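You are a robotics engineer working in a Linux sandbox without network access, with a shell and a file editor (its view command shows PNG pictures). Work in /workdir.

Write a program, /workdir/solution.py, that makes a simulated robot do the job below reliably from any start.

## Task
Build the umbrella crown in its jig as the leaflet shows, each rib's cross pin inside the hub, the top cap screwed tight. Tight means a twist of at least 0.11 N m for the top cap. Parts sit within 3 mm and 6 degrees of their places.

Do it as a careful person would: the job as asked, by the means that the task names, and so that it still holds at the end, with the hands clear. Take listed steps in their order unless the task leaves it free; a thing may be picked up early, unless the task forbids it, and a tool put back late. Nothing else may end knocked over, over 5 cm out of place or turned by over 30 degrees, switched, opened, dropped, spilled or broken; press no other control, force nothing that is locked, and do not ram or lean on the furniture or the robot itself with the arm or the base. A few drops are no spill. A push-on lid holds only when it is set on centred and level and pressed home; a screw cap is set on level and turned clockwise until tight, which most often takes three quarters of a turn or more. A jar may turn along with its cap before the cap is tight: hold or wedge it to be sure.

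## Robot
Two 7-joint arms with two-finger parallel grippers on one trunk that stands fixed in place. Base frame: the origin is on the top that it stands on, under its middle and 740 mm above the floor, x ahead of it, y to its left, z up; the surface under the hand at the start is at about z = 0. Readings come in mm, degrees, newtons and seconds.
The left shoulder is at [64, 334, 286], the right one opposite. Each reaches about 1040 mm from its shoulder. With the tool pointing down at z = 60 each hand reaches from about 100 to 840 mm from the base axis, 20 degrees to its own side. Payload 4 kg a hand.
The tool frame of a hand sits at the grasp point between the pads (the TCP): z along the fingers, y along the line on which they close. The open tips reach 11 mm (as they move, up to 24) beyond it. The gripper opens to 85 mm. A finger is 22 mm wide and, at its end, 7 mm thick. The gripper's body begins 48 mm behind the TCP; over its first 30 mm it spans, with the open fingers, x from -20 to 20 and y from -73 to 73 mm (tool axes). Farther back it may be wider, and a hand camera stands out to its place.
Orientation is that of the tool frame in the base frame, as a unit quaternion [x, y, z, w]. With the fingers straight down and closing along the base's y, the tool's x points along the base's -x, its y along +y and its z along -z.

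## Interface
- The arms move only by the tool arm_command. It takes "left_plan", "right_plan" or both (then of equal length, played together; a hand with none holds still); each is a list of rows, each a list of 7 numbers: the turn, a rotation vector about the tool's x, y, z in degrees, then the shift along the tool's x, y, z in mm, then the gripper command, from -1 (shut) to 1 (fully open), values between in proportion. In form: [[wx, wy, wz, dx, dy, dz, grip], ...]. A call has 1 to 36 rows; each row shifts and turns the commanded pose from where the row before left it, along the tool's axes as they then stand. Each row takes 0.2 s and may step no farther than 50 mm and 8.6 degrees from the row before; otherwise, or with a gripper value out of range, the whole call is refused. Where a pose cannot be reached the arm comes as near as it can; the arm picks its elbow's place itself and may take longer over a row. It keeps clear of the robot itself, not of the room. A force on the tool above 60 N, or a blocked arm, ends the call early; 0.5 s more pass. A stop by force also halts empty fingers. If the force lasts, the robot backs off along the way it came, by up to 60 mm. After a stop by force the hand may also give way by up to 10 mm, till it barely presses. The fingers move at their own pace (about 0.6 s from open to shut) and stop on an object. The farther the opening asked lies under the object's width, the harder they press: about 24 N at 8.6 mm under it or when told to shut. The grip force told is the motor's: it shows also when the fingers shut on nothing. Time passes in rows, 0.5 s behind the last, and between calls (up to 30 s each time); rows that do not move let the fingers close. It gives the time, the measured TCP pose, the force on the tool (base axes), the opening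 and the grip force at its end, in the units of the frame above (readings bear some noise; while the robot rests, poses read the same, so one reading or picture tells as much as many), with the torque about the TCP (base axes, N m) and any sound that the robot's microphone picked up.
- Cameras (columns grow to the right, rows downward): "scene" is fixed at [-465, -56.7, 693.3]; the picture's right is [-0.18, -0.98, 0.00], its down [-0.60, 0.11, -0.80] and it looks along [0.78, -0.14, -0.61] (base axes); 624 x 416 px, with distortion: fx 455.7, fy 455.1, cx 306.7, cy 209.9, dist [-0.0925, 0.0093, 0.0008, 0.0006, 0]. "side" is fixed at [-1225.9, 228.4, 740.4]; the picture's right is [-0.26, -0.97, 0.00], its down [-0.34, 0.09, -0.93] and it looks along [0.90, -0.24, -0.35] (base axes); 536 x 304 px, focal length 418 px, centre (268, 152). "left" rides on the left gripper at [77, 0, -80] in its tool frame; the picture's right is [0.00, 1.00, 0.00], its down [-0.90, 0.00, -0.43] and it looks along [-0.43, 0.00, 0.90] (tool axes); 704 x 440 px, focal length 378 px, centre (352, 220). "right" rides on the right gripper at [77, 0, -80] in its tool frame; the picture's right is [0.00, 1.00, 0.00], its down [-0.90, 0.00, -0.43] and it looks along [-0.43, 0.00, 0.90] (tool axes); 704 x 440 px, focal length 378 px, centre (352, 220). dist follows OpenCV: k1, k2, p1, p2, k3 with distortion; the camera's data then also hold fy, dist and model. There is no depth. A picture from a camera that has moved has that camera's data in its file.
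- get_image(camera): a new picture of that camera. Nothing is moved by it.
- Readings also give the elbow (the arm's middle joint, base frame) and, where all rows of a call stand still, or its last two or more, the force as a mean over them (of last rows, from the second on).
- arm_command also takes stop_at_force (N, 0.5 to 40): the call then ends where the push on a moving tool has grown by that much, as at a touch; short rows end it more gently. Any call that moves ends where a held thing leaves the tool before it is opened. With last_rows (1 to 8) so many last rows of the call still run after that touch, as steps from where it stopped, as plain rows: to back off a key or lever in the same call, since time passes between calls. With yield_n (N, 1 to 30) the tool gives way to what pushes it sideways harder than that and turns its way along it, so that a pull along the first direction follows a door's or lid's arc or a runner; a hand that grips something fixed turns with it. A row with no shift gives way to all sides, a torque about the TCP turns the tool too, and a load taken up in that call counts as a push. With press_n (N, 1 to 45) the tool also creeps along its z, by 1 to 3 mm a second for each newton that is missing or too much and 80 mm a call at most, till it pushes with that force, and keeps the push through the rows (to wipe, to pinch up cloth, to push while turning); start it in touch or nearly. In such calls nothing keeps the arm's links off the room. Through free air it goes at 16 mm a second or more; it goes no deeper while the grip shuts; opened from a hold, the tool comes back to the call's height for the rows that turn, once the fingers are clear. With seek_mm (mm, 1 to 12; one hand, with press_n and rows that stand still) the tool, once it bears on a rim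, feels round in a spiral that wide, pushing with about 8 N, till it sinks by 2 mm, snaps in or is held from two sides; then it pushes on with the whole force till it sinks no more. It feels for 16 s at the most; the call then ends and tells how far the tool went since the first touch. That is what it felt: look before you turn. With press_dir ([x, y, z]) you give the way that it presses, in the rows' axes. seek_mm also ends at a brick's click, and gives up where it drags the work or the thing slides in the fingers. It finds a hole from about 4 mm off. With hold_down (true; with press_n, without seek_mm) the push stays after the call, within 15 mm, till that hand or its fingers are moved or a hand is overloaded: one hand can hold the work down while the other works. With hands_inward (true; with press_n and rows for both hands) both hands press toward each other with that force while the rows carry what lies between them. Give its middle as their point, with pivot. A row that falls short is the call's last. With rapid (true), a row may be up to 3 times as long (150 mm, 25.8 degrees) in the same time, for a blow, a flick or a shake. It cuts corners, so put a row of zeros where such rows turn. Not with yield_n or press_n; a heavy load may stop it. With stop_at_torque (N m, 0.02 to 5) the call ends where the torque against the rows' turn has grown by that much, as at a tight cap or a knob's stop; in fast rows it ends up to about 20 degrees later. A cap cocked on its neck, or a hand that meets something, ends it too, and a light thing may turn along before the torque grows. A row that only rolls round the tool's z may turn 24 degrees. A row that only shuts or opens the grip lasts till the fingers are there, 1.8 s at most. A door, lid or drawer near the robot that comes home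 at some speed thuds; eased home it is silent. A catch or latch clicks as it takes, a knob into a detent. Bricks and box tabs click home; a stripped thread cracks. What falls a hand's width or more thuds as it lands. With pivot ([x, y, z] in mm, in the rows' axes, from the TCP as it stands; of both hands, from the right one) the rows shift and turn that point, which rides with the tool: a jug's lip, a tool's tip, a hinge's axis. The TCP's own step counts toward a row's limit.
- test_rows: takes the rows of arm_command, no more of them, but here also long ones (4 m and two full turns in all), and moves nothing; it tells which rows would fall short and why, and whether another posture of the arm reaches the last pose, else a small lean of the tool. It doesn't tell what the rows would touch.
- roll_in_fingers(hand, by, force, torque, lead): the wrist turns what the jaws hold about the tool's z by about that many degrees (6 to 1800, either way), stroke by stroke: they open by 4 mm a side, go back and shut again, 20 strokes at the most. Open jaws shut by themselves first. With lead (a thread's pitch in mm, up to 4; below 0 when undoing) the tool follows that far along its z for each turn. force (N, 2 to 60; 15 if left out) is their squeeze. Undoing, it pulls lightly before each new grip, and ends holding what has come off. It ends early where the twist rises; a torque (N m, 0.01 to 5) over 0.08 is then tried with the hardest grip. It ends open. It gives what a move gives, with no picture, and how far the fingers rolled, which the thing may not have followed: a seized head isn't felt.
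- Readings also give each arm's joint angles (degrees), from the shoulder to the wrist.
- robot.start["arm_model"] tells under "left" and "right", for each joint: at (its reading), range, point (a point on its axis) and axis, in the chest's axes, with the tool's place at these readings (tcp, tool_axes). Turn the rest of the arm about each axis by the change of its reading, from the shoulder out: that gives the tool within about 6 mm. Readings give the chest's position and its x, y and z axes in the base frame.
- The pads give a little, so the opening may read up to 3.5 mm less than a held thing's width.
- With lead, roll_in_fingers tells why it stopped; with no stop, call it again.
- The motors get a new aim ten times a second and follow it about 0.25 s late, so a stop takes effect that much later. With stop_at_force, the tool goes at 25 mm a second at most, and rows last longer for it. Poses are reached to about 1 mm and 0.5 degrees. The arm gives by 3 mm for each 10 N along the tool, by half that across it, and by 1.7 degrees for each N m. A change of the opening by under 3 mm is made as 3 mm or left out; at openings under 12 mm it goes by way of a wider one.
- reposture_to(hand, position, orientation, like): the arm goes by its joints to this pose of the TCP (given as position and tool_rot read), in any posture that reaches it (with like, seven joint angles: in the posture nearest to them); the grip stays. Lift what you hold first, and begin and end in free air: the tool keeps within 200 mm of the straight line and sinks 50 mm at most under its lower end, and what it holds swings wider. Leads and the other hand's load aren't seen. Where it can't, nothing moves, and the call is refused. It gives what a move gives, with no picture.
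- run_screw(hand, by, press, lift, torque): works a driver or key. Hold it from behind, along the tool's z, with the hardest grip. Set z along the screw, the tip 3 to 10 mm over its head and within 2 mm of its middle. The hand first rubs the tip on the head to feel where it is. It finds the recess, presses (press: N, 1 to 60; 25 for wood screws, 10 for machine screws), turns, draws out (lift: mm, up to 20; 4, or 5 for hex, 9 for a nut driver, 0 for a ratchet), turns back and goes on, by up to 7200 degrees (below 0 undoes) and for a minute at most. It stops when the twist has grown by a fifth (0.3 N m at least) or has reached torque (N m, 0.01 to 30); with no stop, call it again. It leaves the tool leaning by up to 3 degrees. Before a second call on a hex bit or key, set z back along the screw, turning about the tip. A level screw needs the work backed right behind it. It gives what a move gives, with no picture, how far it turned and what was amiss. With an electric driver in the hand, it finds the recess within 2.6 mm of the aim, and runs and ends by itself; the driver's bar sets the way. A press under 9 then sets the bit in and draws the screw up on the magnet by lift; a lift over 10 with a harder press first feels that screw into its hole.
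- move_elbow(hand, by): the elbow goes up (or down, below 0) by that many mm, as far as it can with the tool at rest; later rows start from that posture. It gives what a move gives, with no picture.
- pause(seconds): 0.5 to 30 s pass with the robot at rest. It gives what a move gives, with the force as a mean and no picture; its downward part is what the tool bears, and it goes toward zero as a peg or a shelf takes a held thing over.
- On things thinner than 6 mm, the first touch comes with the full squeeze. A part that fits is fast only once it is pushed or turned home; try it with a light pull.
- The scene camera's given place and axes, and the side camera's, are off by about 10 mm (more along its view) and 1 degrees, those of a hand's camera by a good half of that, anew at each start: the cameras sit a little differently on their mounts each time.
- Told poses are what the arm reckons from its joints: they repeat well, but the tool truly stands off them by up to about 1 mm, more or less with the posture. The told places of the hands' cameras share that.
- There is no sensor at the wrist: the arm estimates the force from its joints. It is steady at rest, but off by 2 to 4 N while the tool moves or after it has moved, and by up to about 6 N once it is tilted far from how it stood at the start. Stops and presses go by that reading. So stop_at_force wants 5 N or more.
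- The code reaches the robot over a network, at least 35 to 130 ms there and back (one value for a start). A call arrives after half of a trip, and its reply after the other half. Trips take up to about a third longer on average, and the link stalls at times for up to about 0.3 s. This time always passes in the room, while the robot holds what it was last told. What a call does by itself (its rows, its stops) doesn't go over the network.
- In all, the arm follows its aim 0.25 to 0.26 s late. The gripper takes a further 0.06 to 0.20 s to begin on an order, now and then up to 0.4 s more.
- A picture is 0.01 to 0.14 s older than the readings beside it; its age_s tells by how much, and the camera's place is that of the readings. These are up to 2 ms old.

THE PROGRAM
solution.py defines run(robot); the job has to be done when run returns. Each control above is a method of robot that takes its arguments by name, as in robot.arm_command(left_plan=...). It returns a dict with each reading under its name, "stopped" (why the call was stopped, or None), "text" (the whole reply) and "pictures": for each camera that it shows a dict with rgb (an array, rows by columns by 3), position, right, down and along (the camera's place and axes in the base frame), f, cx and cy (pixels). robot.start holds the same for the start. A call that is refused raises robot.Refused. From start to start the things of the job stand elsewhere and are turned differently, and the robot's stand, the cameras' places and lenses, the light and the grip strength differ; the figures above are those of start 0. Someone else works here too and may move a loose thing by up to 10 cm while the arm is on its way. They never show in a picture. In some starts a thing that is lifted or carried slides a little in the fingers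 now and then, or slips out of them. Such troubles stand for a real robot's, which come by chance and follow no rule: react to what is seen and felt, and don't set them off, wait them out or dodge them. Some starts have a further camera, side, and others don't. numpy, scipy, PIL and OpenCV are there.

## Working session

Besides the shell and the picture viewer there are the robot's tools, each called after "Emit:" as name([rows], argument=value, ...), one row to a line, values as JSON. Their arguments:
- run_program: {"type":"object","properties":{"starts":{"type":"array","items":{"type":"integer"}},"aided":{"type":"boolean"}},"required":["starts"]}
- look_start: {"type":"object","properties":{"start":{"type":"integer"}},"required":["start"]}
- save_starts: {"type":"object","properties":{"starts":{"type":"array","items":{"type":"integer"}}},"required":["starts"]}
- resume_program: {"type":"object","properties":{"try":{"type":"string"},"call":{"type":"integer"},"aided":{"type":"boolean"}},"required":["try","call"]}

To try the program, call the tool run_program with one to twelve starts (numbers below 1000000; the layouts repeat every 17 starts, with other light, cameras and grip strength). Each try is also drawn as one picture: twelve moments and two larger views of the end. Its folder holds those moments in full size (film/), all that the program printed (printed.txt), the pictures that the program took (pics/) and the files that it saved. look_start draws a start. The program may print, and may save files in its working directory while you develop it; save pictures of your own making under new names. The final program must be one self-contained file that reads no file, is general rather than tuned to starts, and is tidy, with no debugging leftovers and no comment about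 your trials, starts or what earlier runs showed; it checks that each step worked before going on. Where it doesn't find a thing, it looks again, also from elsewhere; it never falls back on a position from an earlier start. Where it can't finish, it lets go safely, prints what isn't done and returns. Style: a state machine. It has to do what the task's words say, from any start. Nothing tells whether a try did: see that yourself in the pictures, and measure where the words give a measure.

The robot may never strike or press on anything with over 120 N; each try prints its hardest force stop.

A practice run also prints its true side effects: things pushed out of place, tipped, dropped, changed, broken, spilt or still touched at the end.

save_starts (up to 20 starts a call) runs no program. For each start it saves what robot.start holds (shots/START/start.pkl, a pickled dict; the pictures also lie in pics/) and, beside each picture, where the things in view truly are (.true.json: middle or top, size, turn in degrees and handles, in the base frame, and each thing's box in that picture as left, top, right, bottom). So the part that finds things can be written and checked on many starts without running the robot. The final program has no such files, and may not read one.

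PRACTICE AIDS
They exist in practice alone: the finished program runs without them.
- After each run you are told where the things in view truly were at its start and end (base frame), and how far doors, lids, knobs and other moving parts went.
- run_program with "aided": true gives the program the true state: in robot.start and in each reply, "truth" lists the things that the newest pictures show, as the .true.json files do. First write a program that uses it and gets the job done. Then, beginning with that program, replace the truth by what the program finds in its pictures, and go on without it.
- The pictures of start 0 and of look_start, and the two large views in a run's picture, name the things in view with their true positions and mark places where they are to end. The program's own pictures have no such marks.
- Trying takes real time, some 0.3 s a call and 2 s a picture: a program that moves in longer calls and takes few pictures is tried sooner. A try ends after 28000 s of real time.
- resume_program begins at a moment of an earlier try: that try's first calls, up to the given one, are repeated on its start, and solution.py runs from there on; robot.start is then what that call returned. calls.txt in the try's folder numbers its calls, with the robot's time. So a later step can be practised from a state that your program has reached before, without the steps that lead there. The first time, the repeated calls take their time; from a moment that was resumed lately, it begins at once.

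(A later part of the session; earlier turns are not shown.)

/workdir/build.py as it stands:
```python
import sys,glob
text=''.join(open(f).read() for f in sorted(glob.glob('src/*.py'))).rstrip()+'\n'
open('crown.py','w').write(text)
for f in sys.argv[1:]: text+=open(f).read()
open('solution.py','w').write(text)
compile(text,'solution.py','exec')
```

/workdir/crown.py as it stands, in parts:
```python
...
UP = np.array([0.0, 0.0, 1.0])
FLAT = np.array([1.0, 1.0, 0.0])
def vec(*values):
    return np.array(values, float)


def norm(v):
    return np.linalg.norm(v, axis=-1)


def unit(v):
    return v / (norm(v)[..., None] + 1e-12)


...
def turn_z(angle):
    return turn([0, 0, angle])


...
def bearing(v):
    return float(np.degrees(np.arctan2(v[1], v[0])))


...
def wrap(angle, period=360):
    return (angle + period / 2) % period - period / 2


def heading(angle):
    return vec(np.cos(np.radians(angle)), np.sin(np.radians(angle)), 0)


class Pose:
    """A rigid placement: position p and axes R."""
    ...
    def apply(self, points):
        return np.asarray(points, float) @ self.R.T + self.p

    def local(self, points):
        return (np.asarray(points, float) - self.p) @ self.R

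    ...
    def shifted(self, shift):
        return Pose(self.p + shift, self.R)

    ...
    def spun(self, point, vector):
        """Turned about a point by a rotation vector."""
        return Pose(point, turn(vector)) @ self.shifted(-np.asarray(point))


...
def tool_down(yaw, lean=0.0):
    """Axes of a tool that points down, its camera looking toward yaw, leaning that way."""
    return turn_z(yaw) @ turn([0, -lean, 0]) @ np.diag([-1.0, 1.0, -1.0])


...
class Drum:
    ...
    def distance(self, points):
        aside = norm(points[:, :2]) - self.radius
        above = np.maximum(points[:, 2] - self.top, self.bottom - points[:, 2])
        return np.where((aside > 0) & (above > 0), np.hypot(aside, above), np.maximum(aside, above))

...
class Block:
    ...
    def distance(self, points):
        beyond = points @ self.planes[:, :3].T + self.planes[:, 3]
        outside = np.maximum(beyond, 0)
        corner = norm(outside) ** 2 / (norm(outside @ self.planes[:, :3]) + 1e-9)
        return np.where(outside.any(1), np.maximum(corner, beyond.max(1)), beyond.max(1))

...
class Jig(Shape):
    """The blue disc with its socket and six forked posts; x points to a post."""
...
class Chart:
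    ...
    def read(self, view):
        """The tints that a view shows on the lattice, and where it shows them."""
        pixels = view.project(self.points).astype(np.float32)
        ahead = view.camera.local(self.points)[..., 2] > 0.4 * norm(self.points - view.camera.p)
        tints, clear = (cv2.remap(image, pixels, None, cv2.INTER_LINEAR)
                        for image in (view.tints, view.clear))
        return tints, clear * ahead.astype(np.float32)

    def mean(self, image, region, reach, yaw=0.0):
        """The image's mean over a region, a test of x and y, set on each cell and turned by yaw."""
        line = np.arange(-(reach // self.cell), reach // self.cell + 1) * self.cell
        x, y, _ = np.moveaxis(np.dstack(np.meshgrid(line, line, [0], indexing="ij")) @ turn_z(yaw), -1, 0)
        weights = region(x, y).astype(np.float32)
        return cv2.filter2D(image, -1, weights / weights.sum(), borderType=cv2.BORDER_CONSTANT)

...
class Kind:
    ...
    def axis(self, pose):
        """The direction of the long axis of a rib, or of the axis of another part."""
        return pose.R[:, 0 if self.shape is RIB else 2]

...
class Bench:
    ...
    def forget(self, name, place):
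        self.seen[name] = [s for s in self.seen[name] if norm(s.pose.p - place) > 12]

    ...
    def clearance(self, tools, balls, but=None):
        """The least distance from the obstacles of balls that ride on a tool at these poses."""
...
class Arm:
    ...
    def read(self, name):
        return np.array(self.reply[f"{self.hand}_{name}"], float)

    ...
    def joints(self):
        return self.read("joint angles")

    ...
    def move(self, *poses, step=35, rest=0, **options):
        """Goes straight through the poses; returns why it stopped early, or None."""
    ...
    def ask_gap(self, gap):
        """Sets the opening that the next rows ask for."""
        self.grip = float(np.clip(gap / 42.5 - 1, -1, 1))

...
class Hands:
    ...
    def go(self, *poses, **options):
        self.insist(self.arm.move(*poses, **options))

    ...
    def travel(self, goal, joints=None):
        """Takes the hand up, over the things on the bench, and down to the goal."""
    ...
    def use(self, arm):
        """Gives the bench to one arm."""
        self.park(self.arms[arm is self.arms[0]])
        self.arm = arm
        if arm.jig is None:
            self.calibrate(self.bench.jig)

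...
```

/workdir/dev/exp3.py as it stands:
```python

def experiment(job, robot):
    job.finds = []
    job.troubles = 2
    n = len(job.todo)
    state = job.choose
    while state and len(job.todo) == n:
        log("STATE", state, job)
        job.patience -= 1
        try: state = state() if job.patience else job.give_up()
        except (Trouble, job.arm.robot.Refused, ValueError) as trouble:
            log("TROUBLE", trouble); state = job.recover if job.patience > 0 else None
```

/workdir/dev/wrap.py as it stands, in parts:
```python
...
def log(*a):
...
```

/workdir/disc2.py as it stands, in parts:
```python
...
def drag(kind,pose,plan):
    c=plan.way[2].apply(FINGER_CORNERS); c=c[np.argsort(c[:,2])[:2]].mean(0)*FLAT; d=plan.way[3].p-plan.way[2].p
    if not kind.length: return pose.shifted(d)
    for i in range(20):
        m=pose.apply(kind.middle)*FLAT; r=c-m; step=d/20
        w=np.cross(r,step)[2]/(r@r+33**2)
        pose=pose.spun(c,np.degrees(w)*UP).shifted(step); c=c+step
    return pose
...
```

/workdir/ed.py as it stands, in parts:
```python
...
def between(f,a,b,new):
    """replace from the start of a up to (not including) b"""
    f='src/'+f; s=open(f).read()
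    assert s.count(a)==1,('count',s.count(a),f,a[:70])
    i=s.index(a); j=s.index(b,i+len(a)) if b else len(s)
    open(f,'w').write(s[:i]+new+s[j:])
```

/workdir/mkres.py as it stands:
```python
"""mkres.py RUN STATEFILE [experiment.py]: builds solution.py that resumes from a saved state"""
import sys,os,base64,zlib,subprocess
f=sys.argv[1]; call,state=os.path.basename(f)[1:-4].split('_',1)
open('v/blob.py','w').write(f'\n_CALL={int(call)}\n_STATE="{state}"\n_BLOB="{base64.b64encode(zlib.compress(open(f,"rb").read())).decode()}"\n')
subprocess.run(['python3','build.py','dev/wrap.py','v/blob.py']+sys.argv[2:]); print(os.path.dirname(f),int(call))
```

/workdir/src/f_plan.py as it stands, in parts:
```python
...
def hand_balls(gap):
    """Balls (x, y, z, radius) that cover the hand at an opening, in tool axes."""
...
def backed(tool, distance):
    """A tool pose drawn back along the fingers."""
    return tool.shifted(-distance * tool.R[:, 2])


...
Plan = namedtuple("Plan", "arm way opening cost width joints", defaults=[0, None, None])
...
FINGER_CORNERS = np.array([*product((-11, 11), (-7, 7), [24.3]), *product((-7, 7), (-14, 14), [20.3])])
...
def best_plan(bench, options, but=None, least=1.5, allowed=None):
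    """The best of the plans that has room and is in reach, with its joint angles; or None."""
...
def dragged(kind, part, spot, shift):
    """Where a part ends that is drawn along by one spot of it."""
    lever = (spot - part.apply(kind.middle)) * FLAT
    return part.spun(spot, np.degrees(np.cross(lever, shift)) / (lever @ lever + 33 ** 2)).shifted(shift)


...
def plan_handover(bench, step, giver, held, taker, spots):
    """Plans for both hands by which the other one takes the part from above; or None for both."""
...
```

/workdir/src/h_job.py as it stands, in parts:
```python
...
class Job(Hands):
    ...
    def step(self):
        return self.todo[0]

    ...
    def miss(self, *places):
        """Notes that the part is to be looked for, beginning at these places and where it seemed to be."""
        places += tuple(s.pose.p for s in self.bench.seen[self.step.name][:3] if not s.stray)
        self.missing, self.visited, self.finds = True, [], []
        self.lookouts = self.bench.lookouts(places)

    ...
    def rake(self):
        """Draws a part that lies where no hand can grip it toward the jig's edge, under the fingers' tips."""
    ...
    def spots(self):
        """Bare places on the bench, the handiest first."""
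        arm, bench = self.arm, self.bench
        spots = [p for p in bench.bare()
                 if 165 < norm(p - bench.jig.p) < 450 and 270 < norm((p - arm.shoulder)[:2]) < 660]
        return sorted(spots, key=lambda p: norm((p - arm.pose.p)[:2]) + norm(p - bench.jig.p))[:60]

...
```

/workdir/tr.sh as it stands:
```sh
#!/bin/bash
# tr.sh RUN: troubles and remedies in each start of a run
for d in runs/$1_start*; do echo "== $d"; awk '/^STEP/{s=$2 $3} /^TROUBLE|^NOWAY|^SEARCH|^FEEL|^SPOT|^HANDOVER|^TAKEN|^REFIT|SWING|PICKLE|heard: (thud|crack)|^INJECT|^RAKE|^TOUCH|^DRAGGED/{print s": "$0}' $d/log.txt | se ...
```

Emit:
resume_program(try="runs/030_start370", call=203)

```text
start 370: the program ran to its end; ended at 575 s after 66 calls; force stops 0; side effects: none; picture: runs/031_start370/film.png
truly, at the start (base frame, mm): umbrella shaft middle [302.0, 253.0, 65.0], turned -112.0 degrees; black runner middle [407.0, 218.0, 16.0], turned -124.0 degrees; buffer spring middle [127.0, 420.0, 10.0], turned -116.0 degrees; slotted hub middle [283.0, 448.0, 10.0], turned -131.0 degrees; brass lock plate middle [175.0, 170.0, 5.0], turned -82.0 degrees; red washer middle [258.0, 342.0, 3.0], turned 120.0 degrees; umbrella rib middle [260.0, -67.0, 15.0], turned 10.0 degrees; umbrella rib middle [265.0, -97.0, 15.0], turned 8.0 degrees; umbrella rib middle [270.0, -126.0, 15.0], turned 9.0 degrees; umbrella rib middle [275.0, -156.0, 15.0], turned 11.0 degrees; umbrella rib middle [280.0, -186.0, 15.0], turned 9.0 degrees; umbrella rib middle [284.0, -215.0, 15.0], turned 8.0 degrees; top cap middle [408.0, 276.0, 9.0], turned -17.0 degrees; crown leaflet middle [577.0, 96.0, 133.0], turned -96.0 degrees; shaft stand middle [302.0, 253.0, 13.0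], turned -112.0 degrees; rib rest middle [269.0, -142.0, 6.0], turned -81.0 degrees
truly, at the end (base frame, mm): umbrella shaft middle [330.0, 105.0, 71.0], turned -90.0 degrees; black runner middle [330.0, 105.0, 50.0], turned -121.0 degrees; buffer spring middle [330.0, 105.0, 76.0], turned 141.0 degrees; slotted hub middle [330.0, 105.0, 98.0], turned -151.0 degrees; brass lock plate middle [175.0, 170.0, 5.0], turned -82.0 degrees; red washer middle [258.0, 342.0, 3.0], turned 120.0 degrees; umbrella rib middle [386.0, 137.0, 106.0], turned 30.0 degrees; umbrella rib middle [330.0, 169.0, 106.0], turned 90.0 degrees; umbrella rib middle [307.0, 76.0, 15.0], turned 116.0 degrees; umbrella rib middle [275.0, -156.0, 15.0], turned 11.0 degrees; umbrella rib middle [280.0, -186.0, 15.0], turned 9.0 degrees; umbrella rib middle [274.0, 137.0, 106.0], turned 150.0 degrees; top cap middle [408.0, 276.0, 9.0], turned -17.0 degrees; shaft stand middle [303.0, 253.0, 13.0], turned -112.0 degrees; crown leaflet middle [577.0, 96.0, 133.0], turned -96.0 degrees; rib rest middle [269.0, -142.0, 6.0], turned -81.0 degrees
```

```bash
cd /workdir && cut -c1-230 runs/031_start370/log.txt | sed 's/array//g' | head -120
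```

```text
   > choose call 203
STEP rib 2
PLAN True None
PLAN False None
   > rake call 203
RAKE right [254.66  98.88  41.95] [-60.   0.   0.] 50 [ 81.  57. -42.  94.  68.  95.  20.] -48.83372714462407
   . l t398.0 aim [370.83 401.95 790.68] y103 t47 err [-0.43 -0.05 -0.08] F[-1.8  1.1 -1.4] g85.2 q[-12  -2   1  22   0 113  90]  
   . l t399.0 aim [370.83 401.95 790.68] y103 t47 err [-0.13 -0.05 -0.28] F[-1.6  1.2 -1.4] g85.2 q[-12  -2   1  22   0 113  90]  
   . r t402.5 aim [330.11 105.1  185.  ] y148 t0 err [ 0.09  0.1  -0.7 ] F[ 0.2  0.6 -1.1] g85.2 q[ 58  33   0  84   0  63 -90]  
   . r t403.5 aim [330.11 105.1  185.  ] y148 t0 err [ 0.19  0.2  -0.5 ] F[ 0.3  0.6 -1.1] g85.2 q[ 58  33   0  84   0  63 -90]  
   . r t404.7 aim [330.11 105.1  185.  ] y148 t0 err [ 0.09  0.1  -0.5 ] F[ 0.3  0.6 -1.2] g85.2 q[ 58  33   0  84   0  63 -90]  
   [v000] right [330.2 105.2 184.5]
   . r t414.6 aim [330.11 105.1  185.  ] y-32 t0 err [-0.51  0.4   0.4 ] F[-0.3  0.4 -1.4] g85.2 q[57 34 -1 83  0 63 90]  
   . r t415.6 aim [330.11 105.1  185.  ] y-32 t0 err [-0.31  0.3   0.4 ] F[-0.2  0.4 -1.5] g85.2 q[57 34 -1 83  0 63 90]  
   [v001] right [329.8 105.4 185.4]
   . r t417.1 aim [289.39  77.41 185.  ] y-32 t0 err [ 0.11 -0.31  0.2 ] F[2.3 0.4 0.3] g85.2 q[59 28 -2 93  1 59 87]  
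   [v002] right [289.5  77.1 185.2]
   . r t418.8 aim [336.84 153.88 185.  ] y-32 t0 err [0.06 0.02 0.  ] F[1.9 0.7 0.8] g85.2 q[60 39 -1 73  0 68 88]  
   [v003] right [336.9 153.9 185. ]
CAL right [1.9  0.98 4.3  0.08 0.52 0.36] [329.92 105.51   0.  ] 29.91967716724989 0.903985872015982
   . r t425.4 aim [336.84 153.88 210.  ] y-32 t0 err [ 0.16 -0.08  0.7 ] F[ 1.2  1.3 -1.9] g0.0 q[60 38 -1 70  0 72 88]  
   . r t429.3 aim [164.14 114.84 210.  ] y-10 t50 err [-0.14  0.26  0.2 ] F[-0.1  2.4 -1.9] g0.0 q[ 81  46 -41  90  62  99  31]  
   . r t431.1 aim [164.14 114.84 119.08] y-10 t50 err [-0.24 -0.04 -0.38] F[-1.3  1.7 -1.5] g0.0 q[ 83  55 -37  94  66  92  22]  
   . r t436.7 aim [254.66  98.88  48.95] y-10 t50 err [-0.46 -0.08 -0.75] F[-1.8  1.1 -1. ] g0.0 q[ 74  60 -32 100  76  82  19]  
   . r t438.7 aim [254.66  98.88  34.95] y-10 t50 err [-0.26  0.22  0.55] F[-2.2 -1.2  1. ] g0.0 q[ 75  62 -32 100  77  82  18]  
TOUCH [-0.26  0.22 -6.45] [-2.2 -1.2  1. ]
   . r t439.7 aim [254.66  98.88  32.5 ] y-10 t50 err [-0.26  0.22  2.9 ] F[-2.7 -2.2  4.7] g0.0 q[ 75  62 -32 100  77  82  17]  
   . r t443.3 aim [194.66  98.88  32.5 ] y-10 t50 err [ 0.34  0.02 -0.6 ] F[-0.7  1.   0.3] g0.0 q[ 81  63 -34  98  73  85  14]  
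DRAGGED [  0.34   0.02 -10.05] [-0.7  1.   0.3]
   . r t444.7 aim [194.66  98.88  48.95] y-10 t50 err [ 0.34 -0.28 -0.75] F[-2.2  1.4 -0.4] g0.0 q[ 80  61 -34  99  72  86  15]  
   . r t446.9 aim [104.14 114.84 126.08] y-10 t50 err [-0.14  0.06 -0.48] F[-1.4 -0.5 -1.7] g0.0 q[ 89  56 -39  90  63  97  20]  
   > search call 225
   . r t448.3 aim [104.14 114.84 160.  ] y-10 t50 err [-0.34 -0.14 -0.3 ] F[-2.5  0.8 -2.4] g85.2 q[ 89  53 -40  89  61  99  22]  
   . r t454.8 aim [245.25  88.04 210.  ] y24 t0 err [-0.25 -0.34 -0.4 ] F[ 0.4  1.  -1.9] g85.2 q[ 63  26  -5  92   2  62 135]  
   . r t455.8 aim [245.25  88.04 210.  ] y24 t0 err [-0.35 -0.24 -0.4 ] F[ 0.3  1.  -1.9] g85.2 q[ 63  26  -5  92   2  62 135]  
   [v004] right [244.9  87.8 209.6]
   . r t461.3 aim [229.88  48.49 210.  ] y-66 t0 err [ 0.22  0.31 -0.3 ] F[ 1.8  3.  -0.5] g85.2 q[ 64  20  -2 101   1  59  48]  
   . r t462.3 aim [229.88  48.49 210.  ] y-66 t0 err [ 0.22  0.31 -0.5 ] F[ 1.7  2.9 -0.5] g85.2 q[ 64  20  -2 101   1  59  48]  
   [v005] right [230.1  48.8 209.5]
   . r t468.0 aim [190.34  63.86 210.  ] y-156 t0 err [-0.04  0.24  0.2 ] F[ 0.4  0.2 -0.9] g85.2 q[ 72  20   1 101   0  59 -47]  
   . r t469.0 aim [190.34  63.86 210.  ] y-156 t0 err [0.06 0.24 0.1 ] F[ 0.3  0.1 -0.8] g85.2 q[ 72  20   1 101   0  59 -47]  
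   [v006] right [190.4  64.1 210.1]
   . r t474.4 aim [205.7 103.4 210. ] y114 t0 err [-0.5  0.4 -0.2] F[ 1.1  0.7 -1.1] g85.2 q[  72   25    2   93   -1   62 -137]  
   . r t475.4 aim [205.7 103.4 210. ] y114 t0 err [-0.5  0.3 -0.2] F[ 1.1  0.7 -1.1] g85.2 q[  72   25    2   93   -1   62 -137]  
   [v007] right [205.2 103.7 209.8]
SEARCH [217.79  75.95   0.  ] [([306.9, 76.3, 14.0], 1, 0.77, 0.73), ([307.6, 76.6, 11.9], 0, 0.76, 0.72), ([307.5, 77.0, 11.6], 3, 0.72, 0.71), ([302.6, 70.3, 29.1], 26, 0.43, 0.54), ([314.5, 43.0, 15.2], 90, 0.24, 0.29)] 4
   > search call 238
   . r t494.0 aim [299.77 105.5  210.  ] y104 t0 err [-0.07 -0.4  -0.1 ] F[1.6 0.3 1.1] g85.2 q[  61   30    1   84    0   66 -137]  
   . r t495.0 aim [299.77 105.5  210.  ] y104 t0 err [-0.07 -0.4   0.  ] F[ 1.3  0.4 -0.9] g85.2 q[  62   30    1   84    0   66 -137]  
   [v008] right [299.7 105.1 210. ]
   . r t500.4 aim [277.75  69.24 210.  ] y-166 t0 err [-0.35  0.16 -0.2 ] F[ 1.1  1.7 -1.7] g85.2 q[ 61  25  -1  93   0  62 -48]  
   . r t501.4 aim [277.75  69.24 210.  ] y-166 t0 err [-0.35  0.16 -0.3 ] F[ 1.1  1.7 -1.9] g85.2 q[ 61  25  -1  93   0  62 -48]  
   [v009] right [277.4  69.4 209.7]
   . r t507.1 aim [314.01  47.22 210.  ] y-76 t0 err [-0.01  0.18 -0.2 ] F[-0.1  0.9 -1.7] g85.2 q[54 25 -3 93  1 62 46]  
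   . r t508.1 aim [314.01  47.22 210.  ] y-76 t0 err [-0.01  0.18  0.1 ] F[-0.1  0.9 -1.4] g85.2 q[54 25 -3 93  1 62 46]  
   [v010] right [314.   47.4 210.1]
   . r t513.5 aim [336.04  83.48 210.  ] y14 t0 err [ 0.16 -0.28  0.2 ] F[ 1.6  0.7 -1.7] g85.2 q[ 55  30  -2  84   1  66 137]  
   . r t514.5 aim [336.04  83.48 210.  ] y14 t0 err [ 0.06 -0.28  0.2 ] F[ 1.6  0.8 -1.7] g85.2 q[ 55  30  -2  84   1  66 137]  
   [v011] right [336.1  83.2 210.2]
CHECK rib [0.1  0.03 0.  ] -1.4 0.11 783
SEARCH [306.89  76.36   0.  ] [([307.2, 76.5, 11.9], 0, 0.82, 0.7), ([307.2, 76.5, 11.9], 0, 0.82, 0.69), ([307.2, 76.5, 11.9], 0, 0.82, 0.69), ([303.5, 75.4, 15.2], 90, 0.43, 0.65), ([280.5, 165.7, 57.0], 66, 0.22, 0.26), ([330.1
   > choose call 250
STEP rib 2
PLAN True None
PLAN False None
PLAN False None
PLAN True None
PLAN False None
PLAN True ('right', ([ 291.12, -214.55,   35.34]), -172, 0, 14.7, 15, ([ 26.,  11.,   0., 134.,  -0.,  35., -18.]))
   > approach call 250
   . r t551.0 aim [ 291.12 -214.55  160.  ] y-172 t0 err [ 0.28  0.25 -0.3 ] F[ 1.7  1.2 -0.9] g85.2 q[ 26   7   0 132   0  42 -18]  
   . r t552.2 aim [ 291.12 -214.55  131.9 ] y-172 t0 err [-0.52 -0.25 -0.4 ] F[-0.9  1.5 -1.4] g15.1 q[ 26  11   0 135   0  34 -18]  
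   [v012] right [ 290.6 -214.8  131.5]
REFIND [([284.8, -215.0, 12.0], 8.1, 0.68), ([275.5, -155.3, 12.0], 10.7, 0.39), ([280.4, -185.1, 12.0], 9.2, 0.37)]
   > descend call 253
PLAN True ('right', ([ 290.7 , -214.18,   35.34]), -172, 0, 14.7, 11, ([ 26.,  11.,   0., 134.,  -0.,  35., -18.]))
   . r t554.6 aim [ 290.7  -214.18   61.9 ] y-172 t0 err [-1.   -0.62  0.1 ] F[ 1.1  1.6 -1.4] g15.1 q[ 26  23   0 140   0  17 -18]  
   [v013] right [ 289.7 -214.8   62. ]
NEAR [ 0.29 -0.13  0.  ] 0.0 0.89
   > grasp call 255
   . r t555.6 aim [ 290.99 -214.31   46.9 ] y-172 t0 err [0.01 0.01 0.4 ] F[ 0.3  1.7 -1.6] g15.1 q[ 26  26   0 140   0  13 -18]  
   . r t557.0 aim [ 290.99 -214.31   35.34] y-172 t0 err [0.01 0.21 0.16] F[ 1.4 -0.6 -0.3] g15.1 q[ 26  29   0 141   0  10 -18]  
   . r t558.4 aim [ 290.99 -214.31   35.34] y-172 t0 err [-0.09  0.11  0.06] F[ 1.5 -0.5 -0.3] g3.6 q[ 26  29   0 141   0  10 -18]  
GRIP 3.6 [-0.09  0.11  0.06]
   [v014] right [ 290.9 -214.2   35.4]
HELD [-5.93 -0.   23.4 ] [-0.16  0.08 -0.  ] 0.63
   > route call 259
   > carry call 259
PLACE [268.7  140.84 126.4 ] -30 [ 49.  19.   0. 114.  -0.  47. 102.] 3
   . r t559.8 aim [ 290.99 -214.31  160.  ] y-172 t0 err [-0.79 -0.19  0.6 ] F[ 0.4  3.1 -1. ] g3.6 q[ 26   6   0 132   0  42 -18]  
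   . r t566.5 aim [301.64 -54.93 161.4 ] y-30 t0 err [0.46 0.03 0.1 ] F[ 1.2  1.8 -0.4] g3.6 q[ 46  19  -2 114   1  47 101]  
   . r t567.5 aim [301.64 -54.93 161.4 ] y-30 t0 err [ 0.36  0.03 -0.1 ] F[ 1.2  1.9 -0.3] g3.6 q[ 46  19  -2 114   1  47 101]  
   [v015] right [302.  -54.9 161.3]
INHAND 0
   > seat call 263
   . r t569.7 aim [268.7  140.84 161.4 ] y-30 t0 err [0.2  0.96 0.2 ] F[0.7 0.2 0.5] g3.6 q[64 35 -4 85  2 60 82]  
   . r t570.7 aim [268.7  140.84 140.4 ] y-30 t0 err [-0.4   0.46  0.1 ] F[1.1 1.9 0.2] g3.6 q[64 37 -4 87  3 56 82]  
   . r t572.4 aim [268.7  140.84 122.4 ] y-30 t0 err [-0.2   0.06  4.1 ] F[0.4 0.6 0.7] g3.6 q[63 38 -4 88  3 54 82] stopped in row 4 (right hand): the force on the tool changed by as much as was asked; the commanded pose now l 
SEAT rib [-0.18  0.14  0.1 ] stopped in row 4 (right hand): the force on the tool changed by as much as was asked; the commanded pose now lies on the row's line, as far along as the tool got
   > release call 266
   . r t573.6 aim [268.7  140.84 126.5 ] y-30 t0 err [-0.2   0.16 -0.2 ] F[ 0.5  1.1 -0.1] g14.8 q[63 38 -4 88  3 54 82]  
   . r t575.2 aim [268.7  140.84 175.  ] y-30 t0 err [-0.2   0.06  0.1 ] F[ 0.3  2.3 -1.9] g14.8 q[63 35 -5 84  3 62 82]  
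   [v016] right [268.5 140.9 175.1]
CHECK rib [0.3  0.22 0.  ] 0.1 0.88 184
   > advance call 269
```

View /workdir/runs/031_start370/film.png

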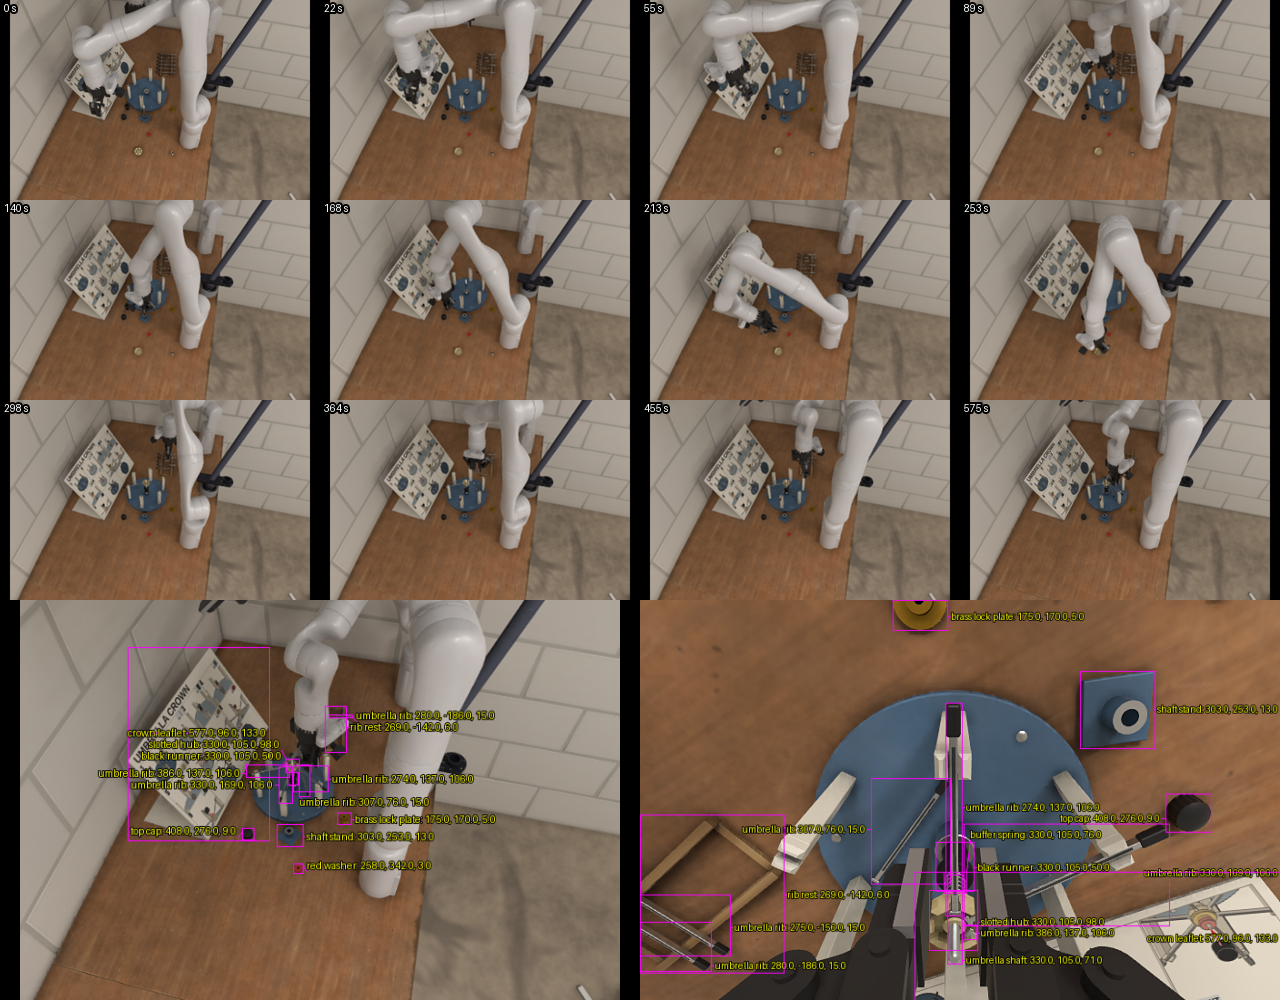

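```bash
cd /workdir && cat disc2.py; cat src/c_shapes.py | sed -n '1,270p'
```

```text
from disc import *
def drag(kind,pose,plan):
    c=plan.way[2].apply(FINGER_CORNERS); c=c[np.argsort(c[:,2])[:2]].mean(0)*FLAT; d=plan.way[3].p-plan.way[2].p
    if not kind.length: return pose.shifted(d)
    for i in range(20):
        m=pose.apply(kind.middle)*FLAT; r=c-m; step=d/20
        w=np.cross(r,step)[2]/(r@r+33**2)
        pose=pose.spun(c,np.degrees(w)*UP).shifted(step); c=c+step
    return pose
for k in map(int,sys.argv[1].split(',')):
    rng=np.random.default_rng(k); out=[]; t=time.time()
    for i in range(int(sys.argv[2])):
        j=at_step((13,5,14,0,11)[i%5],k); j.bench.shaft_waits=False; pose=sample(j,rng); tag=''
        r=norm((pose.apply(j.step.kind.middle)-j.bench.jig.p)[:2])
        for n in range(6):
            j.bench.seen[j.step.name]=[s for s in j.bench.seen[j.step.name] if not s.stray]; j.bench.add_stray(j.step.name,pose)
            if j.plan_grip(pose): tag+='+'; break
            plan=plan_rake(j.bench,j.arms,j.step,pose)
            if plan and n<5: tag+='r'; pose=drag(j.step.kind,pose,plan); continue
            tag+='t' if j.plan_grip(pose,-3) else '-'; break
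        out.append((round(r),tag)); print(k,out[-1],round(time.time()-t),file=sys.stderr,flush=True)
    print(k,STEPS[k].name,sum(t[-1]!='-' for _,t in out),'/',len(out),round(time.time()-t),'s',' '.join(f'{r}{t}' for r,t in sorted(out)),flush=True)
# ---------------------------------------------------------------- shapes of the things
# A shape gives its edges as seen from an eye in its own frame: points, tangents that run
# counter-clockwise round it, and the colour step expected on the way in (zeros for any).

ANY = np.zeros(3)
LIGHTER, DARKER, BLUER = unit(vec(1, 1, 1)), unit(vec(-1, -1, -1)), unit(vec(-3, 0, 2))


def ring(radius, z, ink=ANY, pitch=1.2):
    angles = np.linspace(0, 2 * np.pi, int(max(16, 2 * np.pi * radius / pitch)), endpoint=False)
    c, s, o = np.cos(angles), np.sin(angles), np.zeros(len(angles))
    return np.stack([radius * c, radius * s, o + z], 1), np.stack([-s, c, o], 1), o[:, None] + ink


def line(a, b, ink=ANY, pitch=1.2):
    a, b = np.asarray(a, float), np.asarray(b, float)
    n = int(max(1, norm(b - a) / pitch))
    t = (np.arange(n)[:, None] + 0.5) / n
    return a + t * (b - a), 0 * t + unit(b - a), 0 * t + ink


def join(edges):
    return tuple(np.concatenate(part) for part in zip(*edges))


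def polygon(corners, z, ink=ANY, pitch=1.2, trim=0.6):
    points = np.array([[x, y, z] for x, y in corners], float)
    return join([line(a + trim * unit(b - a), b - trim * unit(b - a), ink, pitch)
                 for a, b in zip(points, np.roll(points, -1, 0))])


def moved(edges, pose):
    return pose.apply(edges[0]), edges[1] @ pose.R.T, edges[2]


def only(edges, keep):
    return tuple(part[keep] for part in edges)


def underneath(edges):
    """The same marks for a face that looks down."""
    return edges[0], -edges[1], edges[2]


def flanks(corners, bottom, top, eye, ink=ANY, pitch=1.2):
    """The two upright edges that bound a convex prism for the eye."""
    rays = np.asarray(corners, float) - eye[:2]
    middle = rays.mean(0)
    angles = np.arctan2(middle[0] * rays[:, 1] - middle[1] * rays[:, 0], rays @ middle)
    right, left = corners[angles.argmin()], corners[angles.argmax()]
    return join([line([*right, bottom], [*right, top], ink, pitch),
                 line([*left, top], [*left, bottom], ink, pitch)])


def rectangle(x0, x1, half_width):
    return np.array([[x0, -half_width], [x1, -half_width], [x1, half_width], [x0, half_width]], float)


def bar(x0, x1, half_width, bottom, top, **options):
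    return Block((rectangle(x0, x1, half_width), bottom), (rectangle(x0, x1, half_width), top), **options)


def bore(radius, bottom, top):
    """The two mouths of a hole along z."""
    return [ring(radius, top, DARKER, 0.5), underneath(ring(radius, bottom, DARKER, 0.5))]


class Drum:
    """An upright cylinder."""

    def __init__(self, radius, bottom, top, ink=ANY):
        self.radius, self.bottom, self.top, self.ink = radius, bottom, top, ink
        self.rims = join([ring(radius, top, ink), ring(radius, bottom, ink)])
        self.points, self.corners = self.rims[0], ring(radius, 0, pitch=0.3)[0][:, :2]

    def hides(self, points, eye, grown):
        return behind_drum(points, eye, self.radius + grown, self.bottom - grown, self.top + grown)

    def distance(self, points):
        aside = norm(points[:, :2]) - self.radius
        above = np.maximum(points[:, 2] - self.top, self.bottom - points[:, 2])
        return np.where((aside > 0) & (above > 0), np.hypot(aside, above), np.maximum(aside, above))

    def edges(self, eye):
        if norm(eye[:2]) < 2 * self.radius or self.top - self.bottom < 3:
            return self.rims
        return join([self.rims, flanks(self.corners, self.bottom, self.top, eye, self.ink)])


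class Dome(Drum):
    """Half an ellipsoid on a level."""

    def __init__(self, radius, bottom, top):
        super().__init__(radius, bottom, top)
        self.points = np.vstack([ring(radius, bottom)[0], [top * UP]])

    def edges(self, eye):
        scale, centre = vec(self.radius, self.radius, self.top - self.bottom), self.bottom * UP
        sight = (eye - centre) / scale
        axes = np.linalg.svd(sight[None])[2][::-1].T
        points, tangents, inks = moved(ring(1, 0, pitch=1.2 / self.radius), Pose(sight / (sight @ sight), axes))
        return join([ring(self.radius, self.bottom),
                     only((centre + points * scale, unit(tangents * scale), inks), points[:, 2] > 0.5)])

    def hides(self, points, eye, grown):
        return behind_drum(points, eye, 0.7 * self.radius, self.bottom, (self.bottom + self.top) / 2)


class Block:
    """A convex solid through outlines (corners, z), from the bottom up."""

    def __init__(self, *layers, yaw=0.0, ink=ANY, pitch=1.2):
        pose = upright([0, 0, 0], yaw)
        levels = [np.c_[corners, np.full(len(corners), z)] for corners, z in layers]
        self.planes = np.unique(ConvexHull(pose.apply(np.vstack(levels))).equations.round(5), axis=0)
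        self.points = pose.apply(join([polygon(corners, z, ANY, pitch) for corners, z in layers]
                                      + [line(a, b, ANY, pitch) for low, high in zip(levels, levels[1:])
                                         for a, b in zip(low, high) if norm(b - a) > 2])[0])
        self.faces = np.argsort(-self.points @ self.planes[:, :3].T - self.planes[:, 3])[:, :2].T
        self.ink = ink

    def hides(self, points, eye, grown):
        normals, offsets = self.planes[:, :3], self.planes[:, 3] - grown
        rate = (eye - points) @ normals.T
        t = -(points @ normals.T + offsets) / np.where(np.abs(rate) < 1e-9, 1e-9, rate)
        enter, leave = np.where(rate < 0, t, 0).max(1), np.where(rate >= 0, t, 1).min(1)
        return leave > np.maximum(enter, 0)

    def distance(self, points):
        beyond = points @ self.planes[:, :3].T + self.planes[:, 3]
        outside = np.maximum(beyond, 0)
        corner = norm(outside) ** 2 / (norm(outside @ self.planes[:, :3]) + 1e-9)
        return np.where(outside.any(1), np.maximum(corner, beyond.max(1)), beyond.max(1))

    def edges(self, eye):
        first, second = (self.planes[:, :3] @ eye + self.planes[:, 3] > 0)[self.faces]
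        tangents = unit(np.cross(*self.planes[self.faces, :3])) * np.where(first, 1, -1)[:, None]
        return only((self.points, tangents, np.outer(first != second, self.ink)), first | second)


class Placed:
    """A shape at a pose, as a solid of a larger shape."""

    def __init__(self, shape, pose):
        self.shape, self.pose, self.points = shape, pose, pose.apply(shape.points)

    def hides(self, points, eye, grown):
        return self.shape.hides(self.pose.local(points), self.pose.local(eye), grown)

    def distance(self, points):
        return self.shape.distance(self.pose.local(points))

    def edges(self, eye):
        return moved(self.shape.outline(self.pose.local(eye)), self.pose)


class Shape:
    """Solids and further marks on them."""

    def __init__(self, *solids, marks=()):
        self.solids, self.marks = solids, list(marks)

    def hides(self, points, eye, grown=0.0):
        return np.any([solid.hides(points, eye, grown) for solid in self.solids], 0)

    def distance(self, points):
        return np.min([solid.distance(points) for solid in self.solids], 0)

    def outline(self, eye):
        edges = join([solid.edges(eye) for solid in self.solids] + self.marks)
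        return only(edges, ~self.hides(edges[0], eye, -0.02))

    def bodies(self, pose):
        return [pose.apply(solid.points) for solid in self.solids]

    @cached_property
    def points(self):
        """Points that span the shape."""
        return np.vstack([solid.points for solid in self.solids])


def hub_block(inner, half_slot, outer=17.65):
    """Outline of one of the blocks between the hub's slots."""
    corner = outer * heading(30 - np.degrees(np.arcsin(half_slot / outer)))[:2]
    y = (inner / 2 - half_slot) / np.cos(np.pi / 6)
    return np.array([[inner, -y], corner * [1, -1], [outer, 0], corner, [inner, y]])


HEXAGON = np.array([5.2 * heading(60 * k)[:2] for k in range(6)])
SLOT = rectangle(-42.9, 37.6, 0.72)
STAND = Shape(bar(-24, 24, 24, 0, 6, ink=BLUER, pitch=2), Drum(11, 6, 26))
SHAFT = Shape(Block((0.7 * HEXAGON, 0), (HEXAGON, 1.8), (HEXAGON, 88), pitch=1.0), Drum(2.9, 88, 118))
RUNNER = Shape(Drum(12.6, 24, 32), Drum(8.55, 0, 24), Drum(9.5, 0, 1),
               marks=[ring(5.45, 32, pitch=0.5), ring(5.45, 0, pitch=0.5)])
SPRING = Shape(Drum(7, 0.3, 19.7), marks=bore(5.1, 0.3, 19.7))
HUB = Shape(Drum(9, 0, 13), Drum(17.9, 13, 15), Drum(6.4, 15, 19.7),
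            *[Block((hub_block(11.2, 2.1), 15), (hub_block(11.2, 2.1), 19.4),
                    (hub_block(12.2, 3.1), 21), yaw=30 + 60 * k) for k in range(6)],
            marks=[ring(5.55, 21), ring(3.17, 21, DARKER, 0.5), underneath(polygon(1.06 * HEXAGON, 0, DARKER))])
PLATE = Shape(Drum(17, 0, 3.05), Drum(8.6, 3.05, 9), marks=bore(3.15, 0, 9))
WASHER = Shape(Drum(10.8, 0, 5.9), marks=bore(3.05, 0, 5.9))
CAP = Shape(Drum(13.55, 0, 13.9), Dome(12.9, 14.8, 18), marks=[underneath(ring(3.3, 0, DARKER, 0.5))])
RIB = Shape(bar(-54.5, 42.2, 1.9, 0.1, 5.9, ink=LIGHTER, pitch=2.5), bar(42.2, 55.8, 2.9, 0.7, 5.3, ink=DARKER),
            Placed(Shape(Drum(1.3, -3.4, 3.4)), Pose([-55.5, 0, 3], turn([90, 0, 0]))),
            marks=[polygon(SLOT, 5.9, DARKER, 2.5, 0.3), underneath(polygon(SLOT, 0.1, DARKER, 2.5, 0.3))])
RIB_BULK = Shape(bar(-57, 57, 3, 0, 6, pitch=3))
DISC = Drum(112, 0, 10.4)
LEAFLET = Shape(Block((rectangle(0, 200, 215), 0), (rectangle(130, 145, 215), 270), pitch=50))
LEAFLET_FOOT = Shape(bar(-15, 200, 232, 0, 40, pitch=50))
ARM_BASE = Shape(Drum(50, 0, 340))
ARM_ROOM = Shape(Drum(62, 0, 200), Drum(72, 200, 360), Drum(52, 360, 700))
MAST = Shape(Drum(48, 0, 80), bar(-112, 76, 24, 80, 116, pitch=50), bar(-182, -65, 35, 725, 900, pitch=50),
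             Block((rectangle(-25, 25, 25), 100), (rectangle(-182, -132, 25), 725), pitch=50))
OPEN_ROOM = vec(-400, 0, 700)


class Jig(Shape):
    """The blue disc with its socket and six forked posts; x points to a post."""

    RADIUS, FLOOR, SOCKET = 112.0, 12.0, 34.0
    POST = rectangle(88.4, 100, 8)

    def __init__(self):
        super().__init__(Drum(15, 0, self.SOCKET),
                         *[Block((self.POST, 0), (self.POST, 113), yaw=60 * k) for k in range(6)])

    def outline(self, eye):
        sectors = [upright([0, 0, 0], 60 * k) for k in range(6)]
        edges = join([ring(self.RADIUS, self.FLOOR, BLUER, 6), ring(15, self.SOCKET, LIGHTER, 2.5)]
                     + [moved(flanks(self.POST, 16, 90, s.local(eye), ANY, 5), s) for s in sectors])
        return only(edges, ~self.hides(edges[0], eye, -0.05))


JIG = Jig()


def match_jig(view, near):
    """Fits the jig to one view, starting from a rough place."""
    pose = near
    for spread, yaws in (((24, 2), np.arange(0, 60, 3)), ((3, 0.7), np.arange(-3, 3.1, 1))):
        poses = [upright(pose.p + z * UP, pose.yaw + yaw) for yaw in yaws for z in (-5, 0, 5)]
        pose = best_match(view, JIG, poses, grid(spread, spread, (0, 1)))
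    return fit([view], JIG, pose, [10, 10, 10, 2, 2, 5], reaches=(8, 5, 3, 2))


def calibrate(views, near):
    """Finds how the camera sits on its mount, and the jig's pose, from views of the jig."""
    poses = [match_jig(view, near).pose for view in views]
    start = upright(np.mean([pose.p for pose in poses], 0) * [1, 1, 0], poses[0].yaw)
    poses = [pose @ upright([0, 0, 0], 60 * round((start.yaw - pose.yaw) / 60)) for pose in poses]

    def placed(x):
        for view in views:
            view.set_mount(x[:6])
        return upright(start.p + [x[6], x[7], 0], start.yaw + x[8])

    def residuals(x):
        pose = placed(x)
        return np.concatenate([((view.project(pose.apply(points)) - found) * across).sum(1)
                               for view, points, found, across, _ in matches])

    x, spread = np.zeros(9), vec(8, 8, 8, 1, 1, 1, 20, 20, 5)
    for reach, scale in ((2, 6), (3, 1), (2, 0.4), (1.5, 0.35)):
        matches = [match_edges(view, JIG, pose, reach) for view, pose in zip(views, poses)]
        weight = np.concatenate([m[4] for m in matches])
        x = solve(residuals, x, spread, weight, scale)
        poses = [placed(x)] * len(views)
    return x[:6], Fit(poses[0], float((weight * (np.abs(residuals(x)) < 0.8)).mean()), len(weight))
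```

```bash
cd /workdir && cat disc.py | head -40; cat ed.py; python3 - <<'E'
from ed import *
between('f_plan.py','def dragged(','def plan_handover(','''def pushed(kind, part, spot, shift):
    """Where a part ends that is pushed along by one spot of it."""
    lever = (spot - part.apply(kind.middle)) * FLAT
    return part.spun(spot, np.degrees(np.cross(lever, shift)) / (lever @ lever + 33 ** 2)).shifted(shift)


def way_out(jig, kind, part):
    """How far a part has come along the middle of a gap between the jig's posts."""
    points = jig.local(part.apply(kind.middle) + np.outer([0, -1, 1], kind.length * kind.axis(part)))
    gaps = [points @ heading(yaw) - 0.7 * abs(points @ heading(yaw + 90)) for yaw in range(30, 360, 60)]
    return max(middle + max(ends) for middle, *ends in gaps) / 2


def behind(shape, part, tool, way):
    """The tool's pose drawn back against a way till the shut fingers just touch the part."""
    balls, steps = hand_balls(0), np.arange(0, 45, 2.0)
    balls = balls[balls[:, 3] < 10]
    centres = tool.apply(balls[:, :3]) - steps[:, None, None] * way
    room = shape.distance(part.local(centres).reshape(-1, 3)).reshape(len(steps), -1) - balls[:, 3]
    return tool.shifted(-steps[room.min(1) < 0].max(initial=0) * way)


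def plan_rake(bench, arms, step, part):
    """A way to set the shut fingers' tips down behind a part and push it toward the jig's edge; or None."""
    kind, jig, options = step.kind, bench.jig, []
    across = bearing(kind.axis(part)) + vec(50, 70, 90, 110, 130)
    for offset in (-48, -24, 0, 24, 48) if kind.length else (0,):
        spot = (part.apply(kind.middle) + offset * kind.axis(part)) * FLAT + (Jig.FLOOR + 1.2) * UP
        tools = []
        for yaw, lean, roll in product(range(0, 360, 10), (10, 25, 38, 50, 60), (0, 90, 180, 270)):
            R = tool_down(yaw, lean) @ turn_z(roll)
            corners = FINGER_CORNERS @ R.T
            tool = Pose(spot - corners[np.argsort(corners[:, 2])[:2]].mean(0), R)
            if (lean < 20 or (spot - jig.p) @ heading(yaw) < 0) and bench.clearance([tool], hand_balls(0), part.p) > -4:
                tools.append(tool)
        for way in map(heading, np.r_[across, across + 180] if kind.length else range(0, 360, 20)):
            touches = None
            for length in (18, 36, 60):
                places = [pushed(kind, part, spot, share * length * way) for share in (0.3, 0.6, 1)]
                gain = way_out(jig, kind, places[-1]) - way_out(jig, kind, part)
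                if (gain > 6 and norm((places[-1].apply(kind.middle) - jig.p)[:2]) < Jig.RADIUS - 6
                        and bench.clearance(places, step.balls(Pose()) * [1, 1, 1, 0], part.p) > -1):
                    touches = touches or [behind(kind.bulk, part, tool, way) for tool in tools]
                    for touch, arm in product(touches, arms):
                        start, end = touch.shifted(-5 * way), touch.shifted(length * way)
                        options.append(Plan(arm, [backed(start, 120), start, end, backed(end, 120)], 0,
                                            touch.tilt / 6 - gain))
    return best_plan(bench, options, part.p, 0)


''')
between('h_job.py','    def rake(self):','    def spots(self):','''    def rake(self):
        """Pushes a part that lies where no hand can grip it toward the jig's edge, with the fingers' tips."""
        arm, (high, start, end, away) = self.plan.arm, self.plan.way
        log("RAKE", arm.hand, start.p, end.p - start.p, round(wrap(start.yaw + 180)), round(start.tilt), self.plan.joints.round(), self.plan.cost)
        self.use(arm)
        arm.ask_gap(0)
        self.travel(high, self.plan.joints)
        self.troubles += 1
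        self.bench.forget(self.step.name, self.sighting.pose.p)
        self.miss(self.sighting.pose.apply(self.step.kind.middle) + (end.p - start.p) / 2)
        if not arm.move(start, step=5, rest=1, stop_at_force=9):
            arm.move(end, step=4, stop_at_force=12)
            log("PUSHED", arm.pose.p - end.p, arm.read("ft_force"))
        self.go(backed(arm.aim, 120), step=15)
        return self.search

''')
E
sed -i 's/\^TOUCH|\^DRAGGED/^PUSHED/' tr.sh
python3 - <<'E'
s=open('/workdir/disc2.py').read()
a=s.index('def drag'); b=s.index('for k in map')
s=s[:a]+'''def drag(kind,pose,plan):
    """steps the fingers along; a touched part is pushed by the touching point (sticking)"""
    balls=hand_balls(0); balls=balls[balls[:,3]<10]; d=plan.way[2].p-plan.way[1].p; n=int(norm(d)); step=d/n
    for i in range(n+1):
        c=plan.way[1].shifted(step*i).apply(balls[:,:3]); room=kind.bulk.distance(pose.local(c))-balls[:,3]
        if room.min()<0:
            pts=pose.apply(kind.bulk.points); k=c[room.argmin()]; q=pts[norm(pts-k).argmin()]*FLAT
            pose=pushed(kind,pose,q,step) if kind.length else pose.shifted(unit(unit(step)+0.5*unit((pose.apply(kind.middle)-k)*FLAT)))
    return pose
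'''+s[b:]
open('/workdir/disc2.py','w').write(s)
E
python3 build.py dev/wrap.py; (timeout 550 python3 disc2.py 6 14 2>/tmp/e1 & timeout 550 python3 disc2.py 9 14 2>/tmp/e2; wait); tail -3 /tmp/e1 /tmp/e2
```

```text
"""how many parts dropped on the disc can be got at: disc.py STEPINDEX,.. N"""
from sim import *
def at_step(L,k):
    j=setup(L)
    for s in STEPS[:k]:
        j.bench.loose[s.name]-=1; j.bench.seen[s.name]=j.bench.likely(s.name); j.advance()
    j.bench.shaft_waits=k==0
    for a in j.arms: a.jig=j.bench.jig
    return j
def sample(j,rng):
    kind=j.step.kind
    while True:
        p=j.bench.jig.p+100*np.sqrt(rng.uniform())*heading(rng.uniform(0,360))
        if kind.name=='rib': R=turn([90*(rng.uniform()<0.4),0,0])
        elif kind.name=='shaft': R=turn([0,90,0])@turn_z(30)
        else:
            lie={'runner':0.6,'spring':0.8,'hub':0.4,'plate':0.0,'washer':0.0,'cap':0.1}[kind.name]
            R=turn([0,80,0]) if rng.uniform()<lie else turn([180*(rng.uniform()<0.35),0,0])
        R=turn_z(rng.uniform(0,360))@R
        pose=kind.at_rest(Pose(p-R@kind.middle,R),12)
        pts=pose.apply(kind.bulk.points)
        if JIG.distance(j.bench.jig.local(pts)).min()>0.3: return pose
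if __name__=='__main__':
    for k in map(int,sys.argv[1].split(',')):
        rng=np.random.default_rng(k); out=[]; t=time.time()
        for i in range(int(sys.argv[2])):
            j=at_step((13,5,14,0,11)[i%5],k); j.bench.shaft_waits=False; pose=sample(j,rng); j.bench.add_stray(j.step.name,pose)
            r=norm((pose.apply(j.step.kind.middle)-j.bench.jig.p)[:2])
            plan=j.plan_grip(pose) ; tag='+'
            if not plan: plan=j.plan_grip(pose,-3); tag='t' if plan else '-'
            out.append((round(r),tag))
        print(k,STEPS[k].name,sum(t!='-' for _,t in out),'/',len(out),round(time.time()-t),'s',' '.join(f'{r}{t}' for r,t in sorted(out)),flush=True)
import sys
def sub(f,a,b,n=1):
    f='src/'+f; s=open(f).read()
    assert s.count(a)>=1,('missing',f,a[:70])
    assert n==0 or s.count(a)==n,('count',s.count(a),f,a[:70])
    open(f,'w').write(s.replace(a,b))
def between(f,a,b,new):
    """replace from the start of a up to (not including) b"""
    f='src/'+f; s=open(f).read()
    assert s.count(a)==1,('count',s.count(a),f,a[:70])
    i=s.index(a); j=s.index(b,i+len(a)) if b else len(s)
    open(f,'w').write(s[:i]+new+s[j:])
9 rib 13 / 14 159 s 36rr+ 53r+ 58r+ 61+ 69r+ 75r+ 77r+ 80rrt 81r- 86+ 88+ 88+ 89r+ 93r+
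6 rib 10 / 14 213 s 22- 37- 42r+ 43rr+ 45r- 65rrrt 69+ 73+ 79- 82rr+ 85r+ 87rr+ 91+ 93+tail: option used in invalid context -- 3
```

```bash
cd /workdir && python3 mkres.py runs/030_start370/s0203_choose.pkl dev/exp3.py
```

```text
runs/030_start370 203
```

Emit:
resume_program(try="runs/030_start370", call=203)

```text
start 370: the program ran to its end; ended at 544 s after 53 calls; force stops 0; side effects: none; picture: runs/032_start370/film.png
truly, at the start (base frame, mm): umbrella shaft middle [302.0, 253.0, 65.0], turned -112.0 degrees; black runner middle [407.0, 218.0, 16.0], turned -124.0 degrees; buffer spring middle [127.0, 420.0, 10.0], turned -116.0 degrees; slotted hub middle [283.0, 448.0, 10.0], turned -131.0 degrees; brass lock plate middle [175.0, 170.0, 5.0], turned -82.0 degrees; red washer middle [258.0, 342.0, 3.0], turned 120.0 degrees; umbrella rib middle [260.0, -67.0, 15.0], turned 10.0 degrees; umbrella rib middle [265.0, -97.0, 15.0], turned 8.0 degrees; umbrella rib middle [270.0, -126.0, 15.0], turned 9.0 degrees; umbrella rib middle [275.0, -156.0, 15.0], turned 11.0 degrees; umbrella rib middle [280.0, -186.0, 15.0], turned 9.0 degrees; umbrella rib middle [284.0, -215.0, 15.0], turned 8.0 degrees; top cap middle [408.0, 276.0, 9.0], turned -17.0 degrees; crown leaflet middle [577.0, 96.0, 133.0], turned -96.0 degrees; shaft stand middle [302.0, 253.0, 13.0], turned -112.0 degrees; rib rest middle [269.0, -142.0, 6.0], turned -81.0 degrees
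truly, at the end (base frame, mm): umbrella shaft middle [330.0, 105.0, 71.0], turned -90.0 degrees; black runner middle [330.0, 105.0, 50.0], turned -121.0 degrees; buffer spring middle [330.0, 105.0, 76.0], turned 141.0 degrees; slotted hub middle [330.0, 105.0, 98.0], turned -151.0 degrees; brass lock plate middle [175.0, 170.0, 5.0], turned -82.0 degrees; red washer middle [258.0, 342.0, 3.0], turned 120.0 degrees; umbrella rib middle [386.0, 137.0, 106.0], turned 30.0 degrees; umbrella rib middle [330.0, 169.0, 106.0], turned 90.0 degrees; umbrella rib middle [307.0, 76.0, 15.0], turned 116.0 degrees; umbrella rib middle [275.0, -156.0, 15.0], turned 11.0 degrees; umbrella rib middle [280.0, -186.0, 15.0], turned 9.0 degrees; umbrella rib middle [274.0, 137.0, 106.0], turned 150.0 degrees; top cap middle [408.0, 276.0, 9.0], turned -17.0 degrees; shaft stand middle [303.0, 253.0, 13.0], turned -112.0 degrees; crown leaflet middle [577.0, 96.0, 133.0], turned -96.0 degrees; rib rest middle [269.0, -142.0, 6.0], turned -81.0 degrees
```

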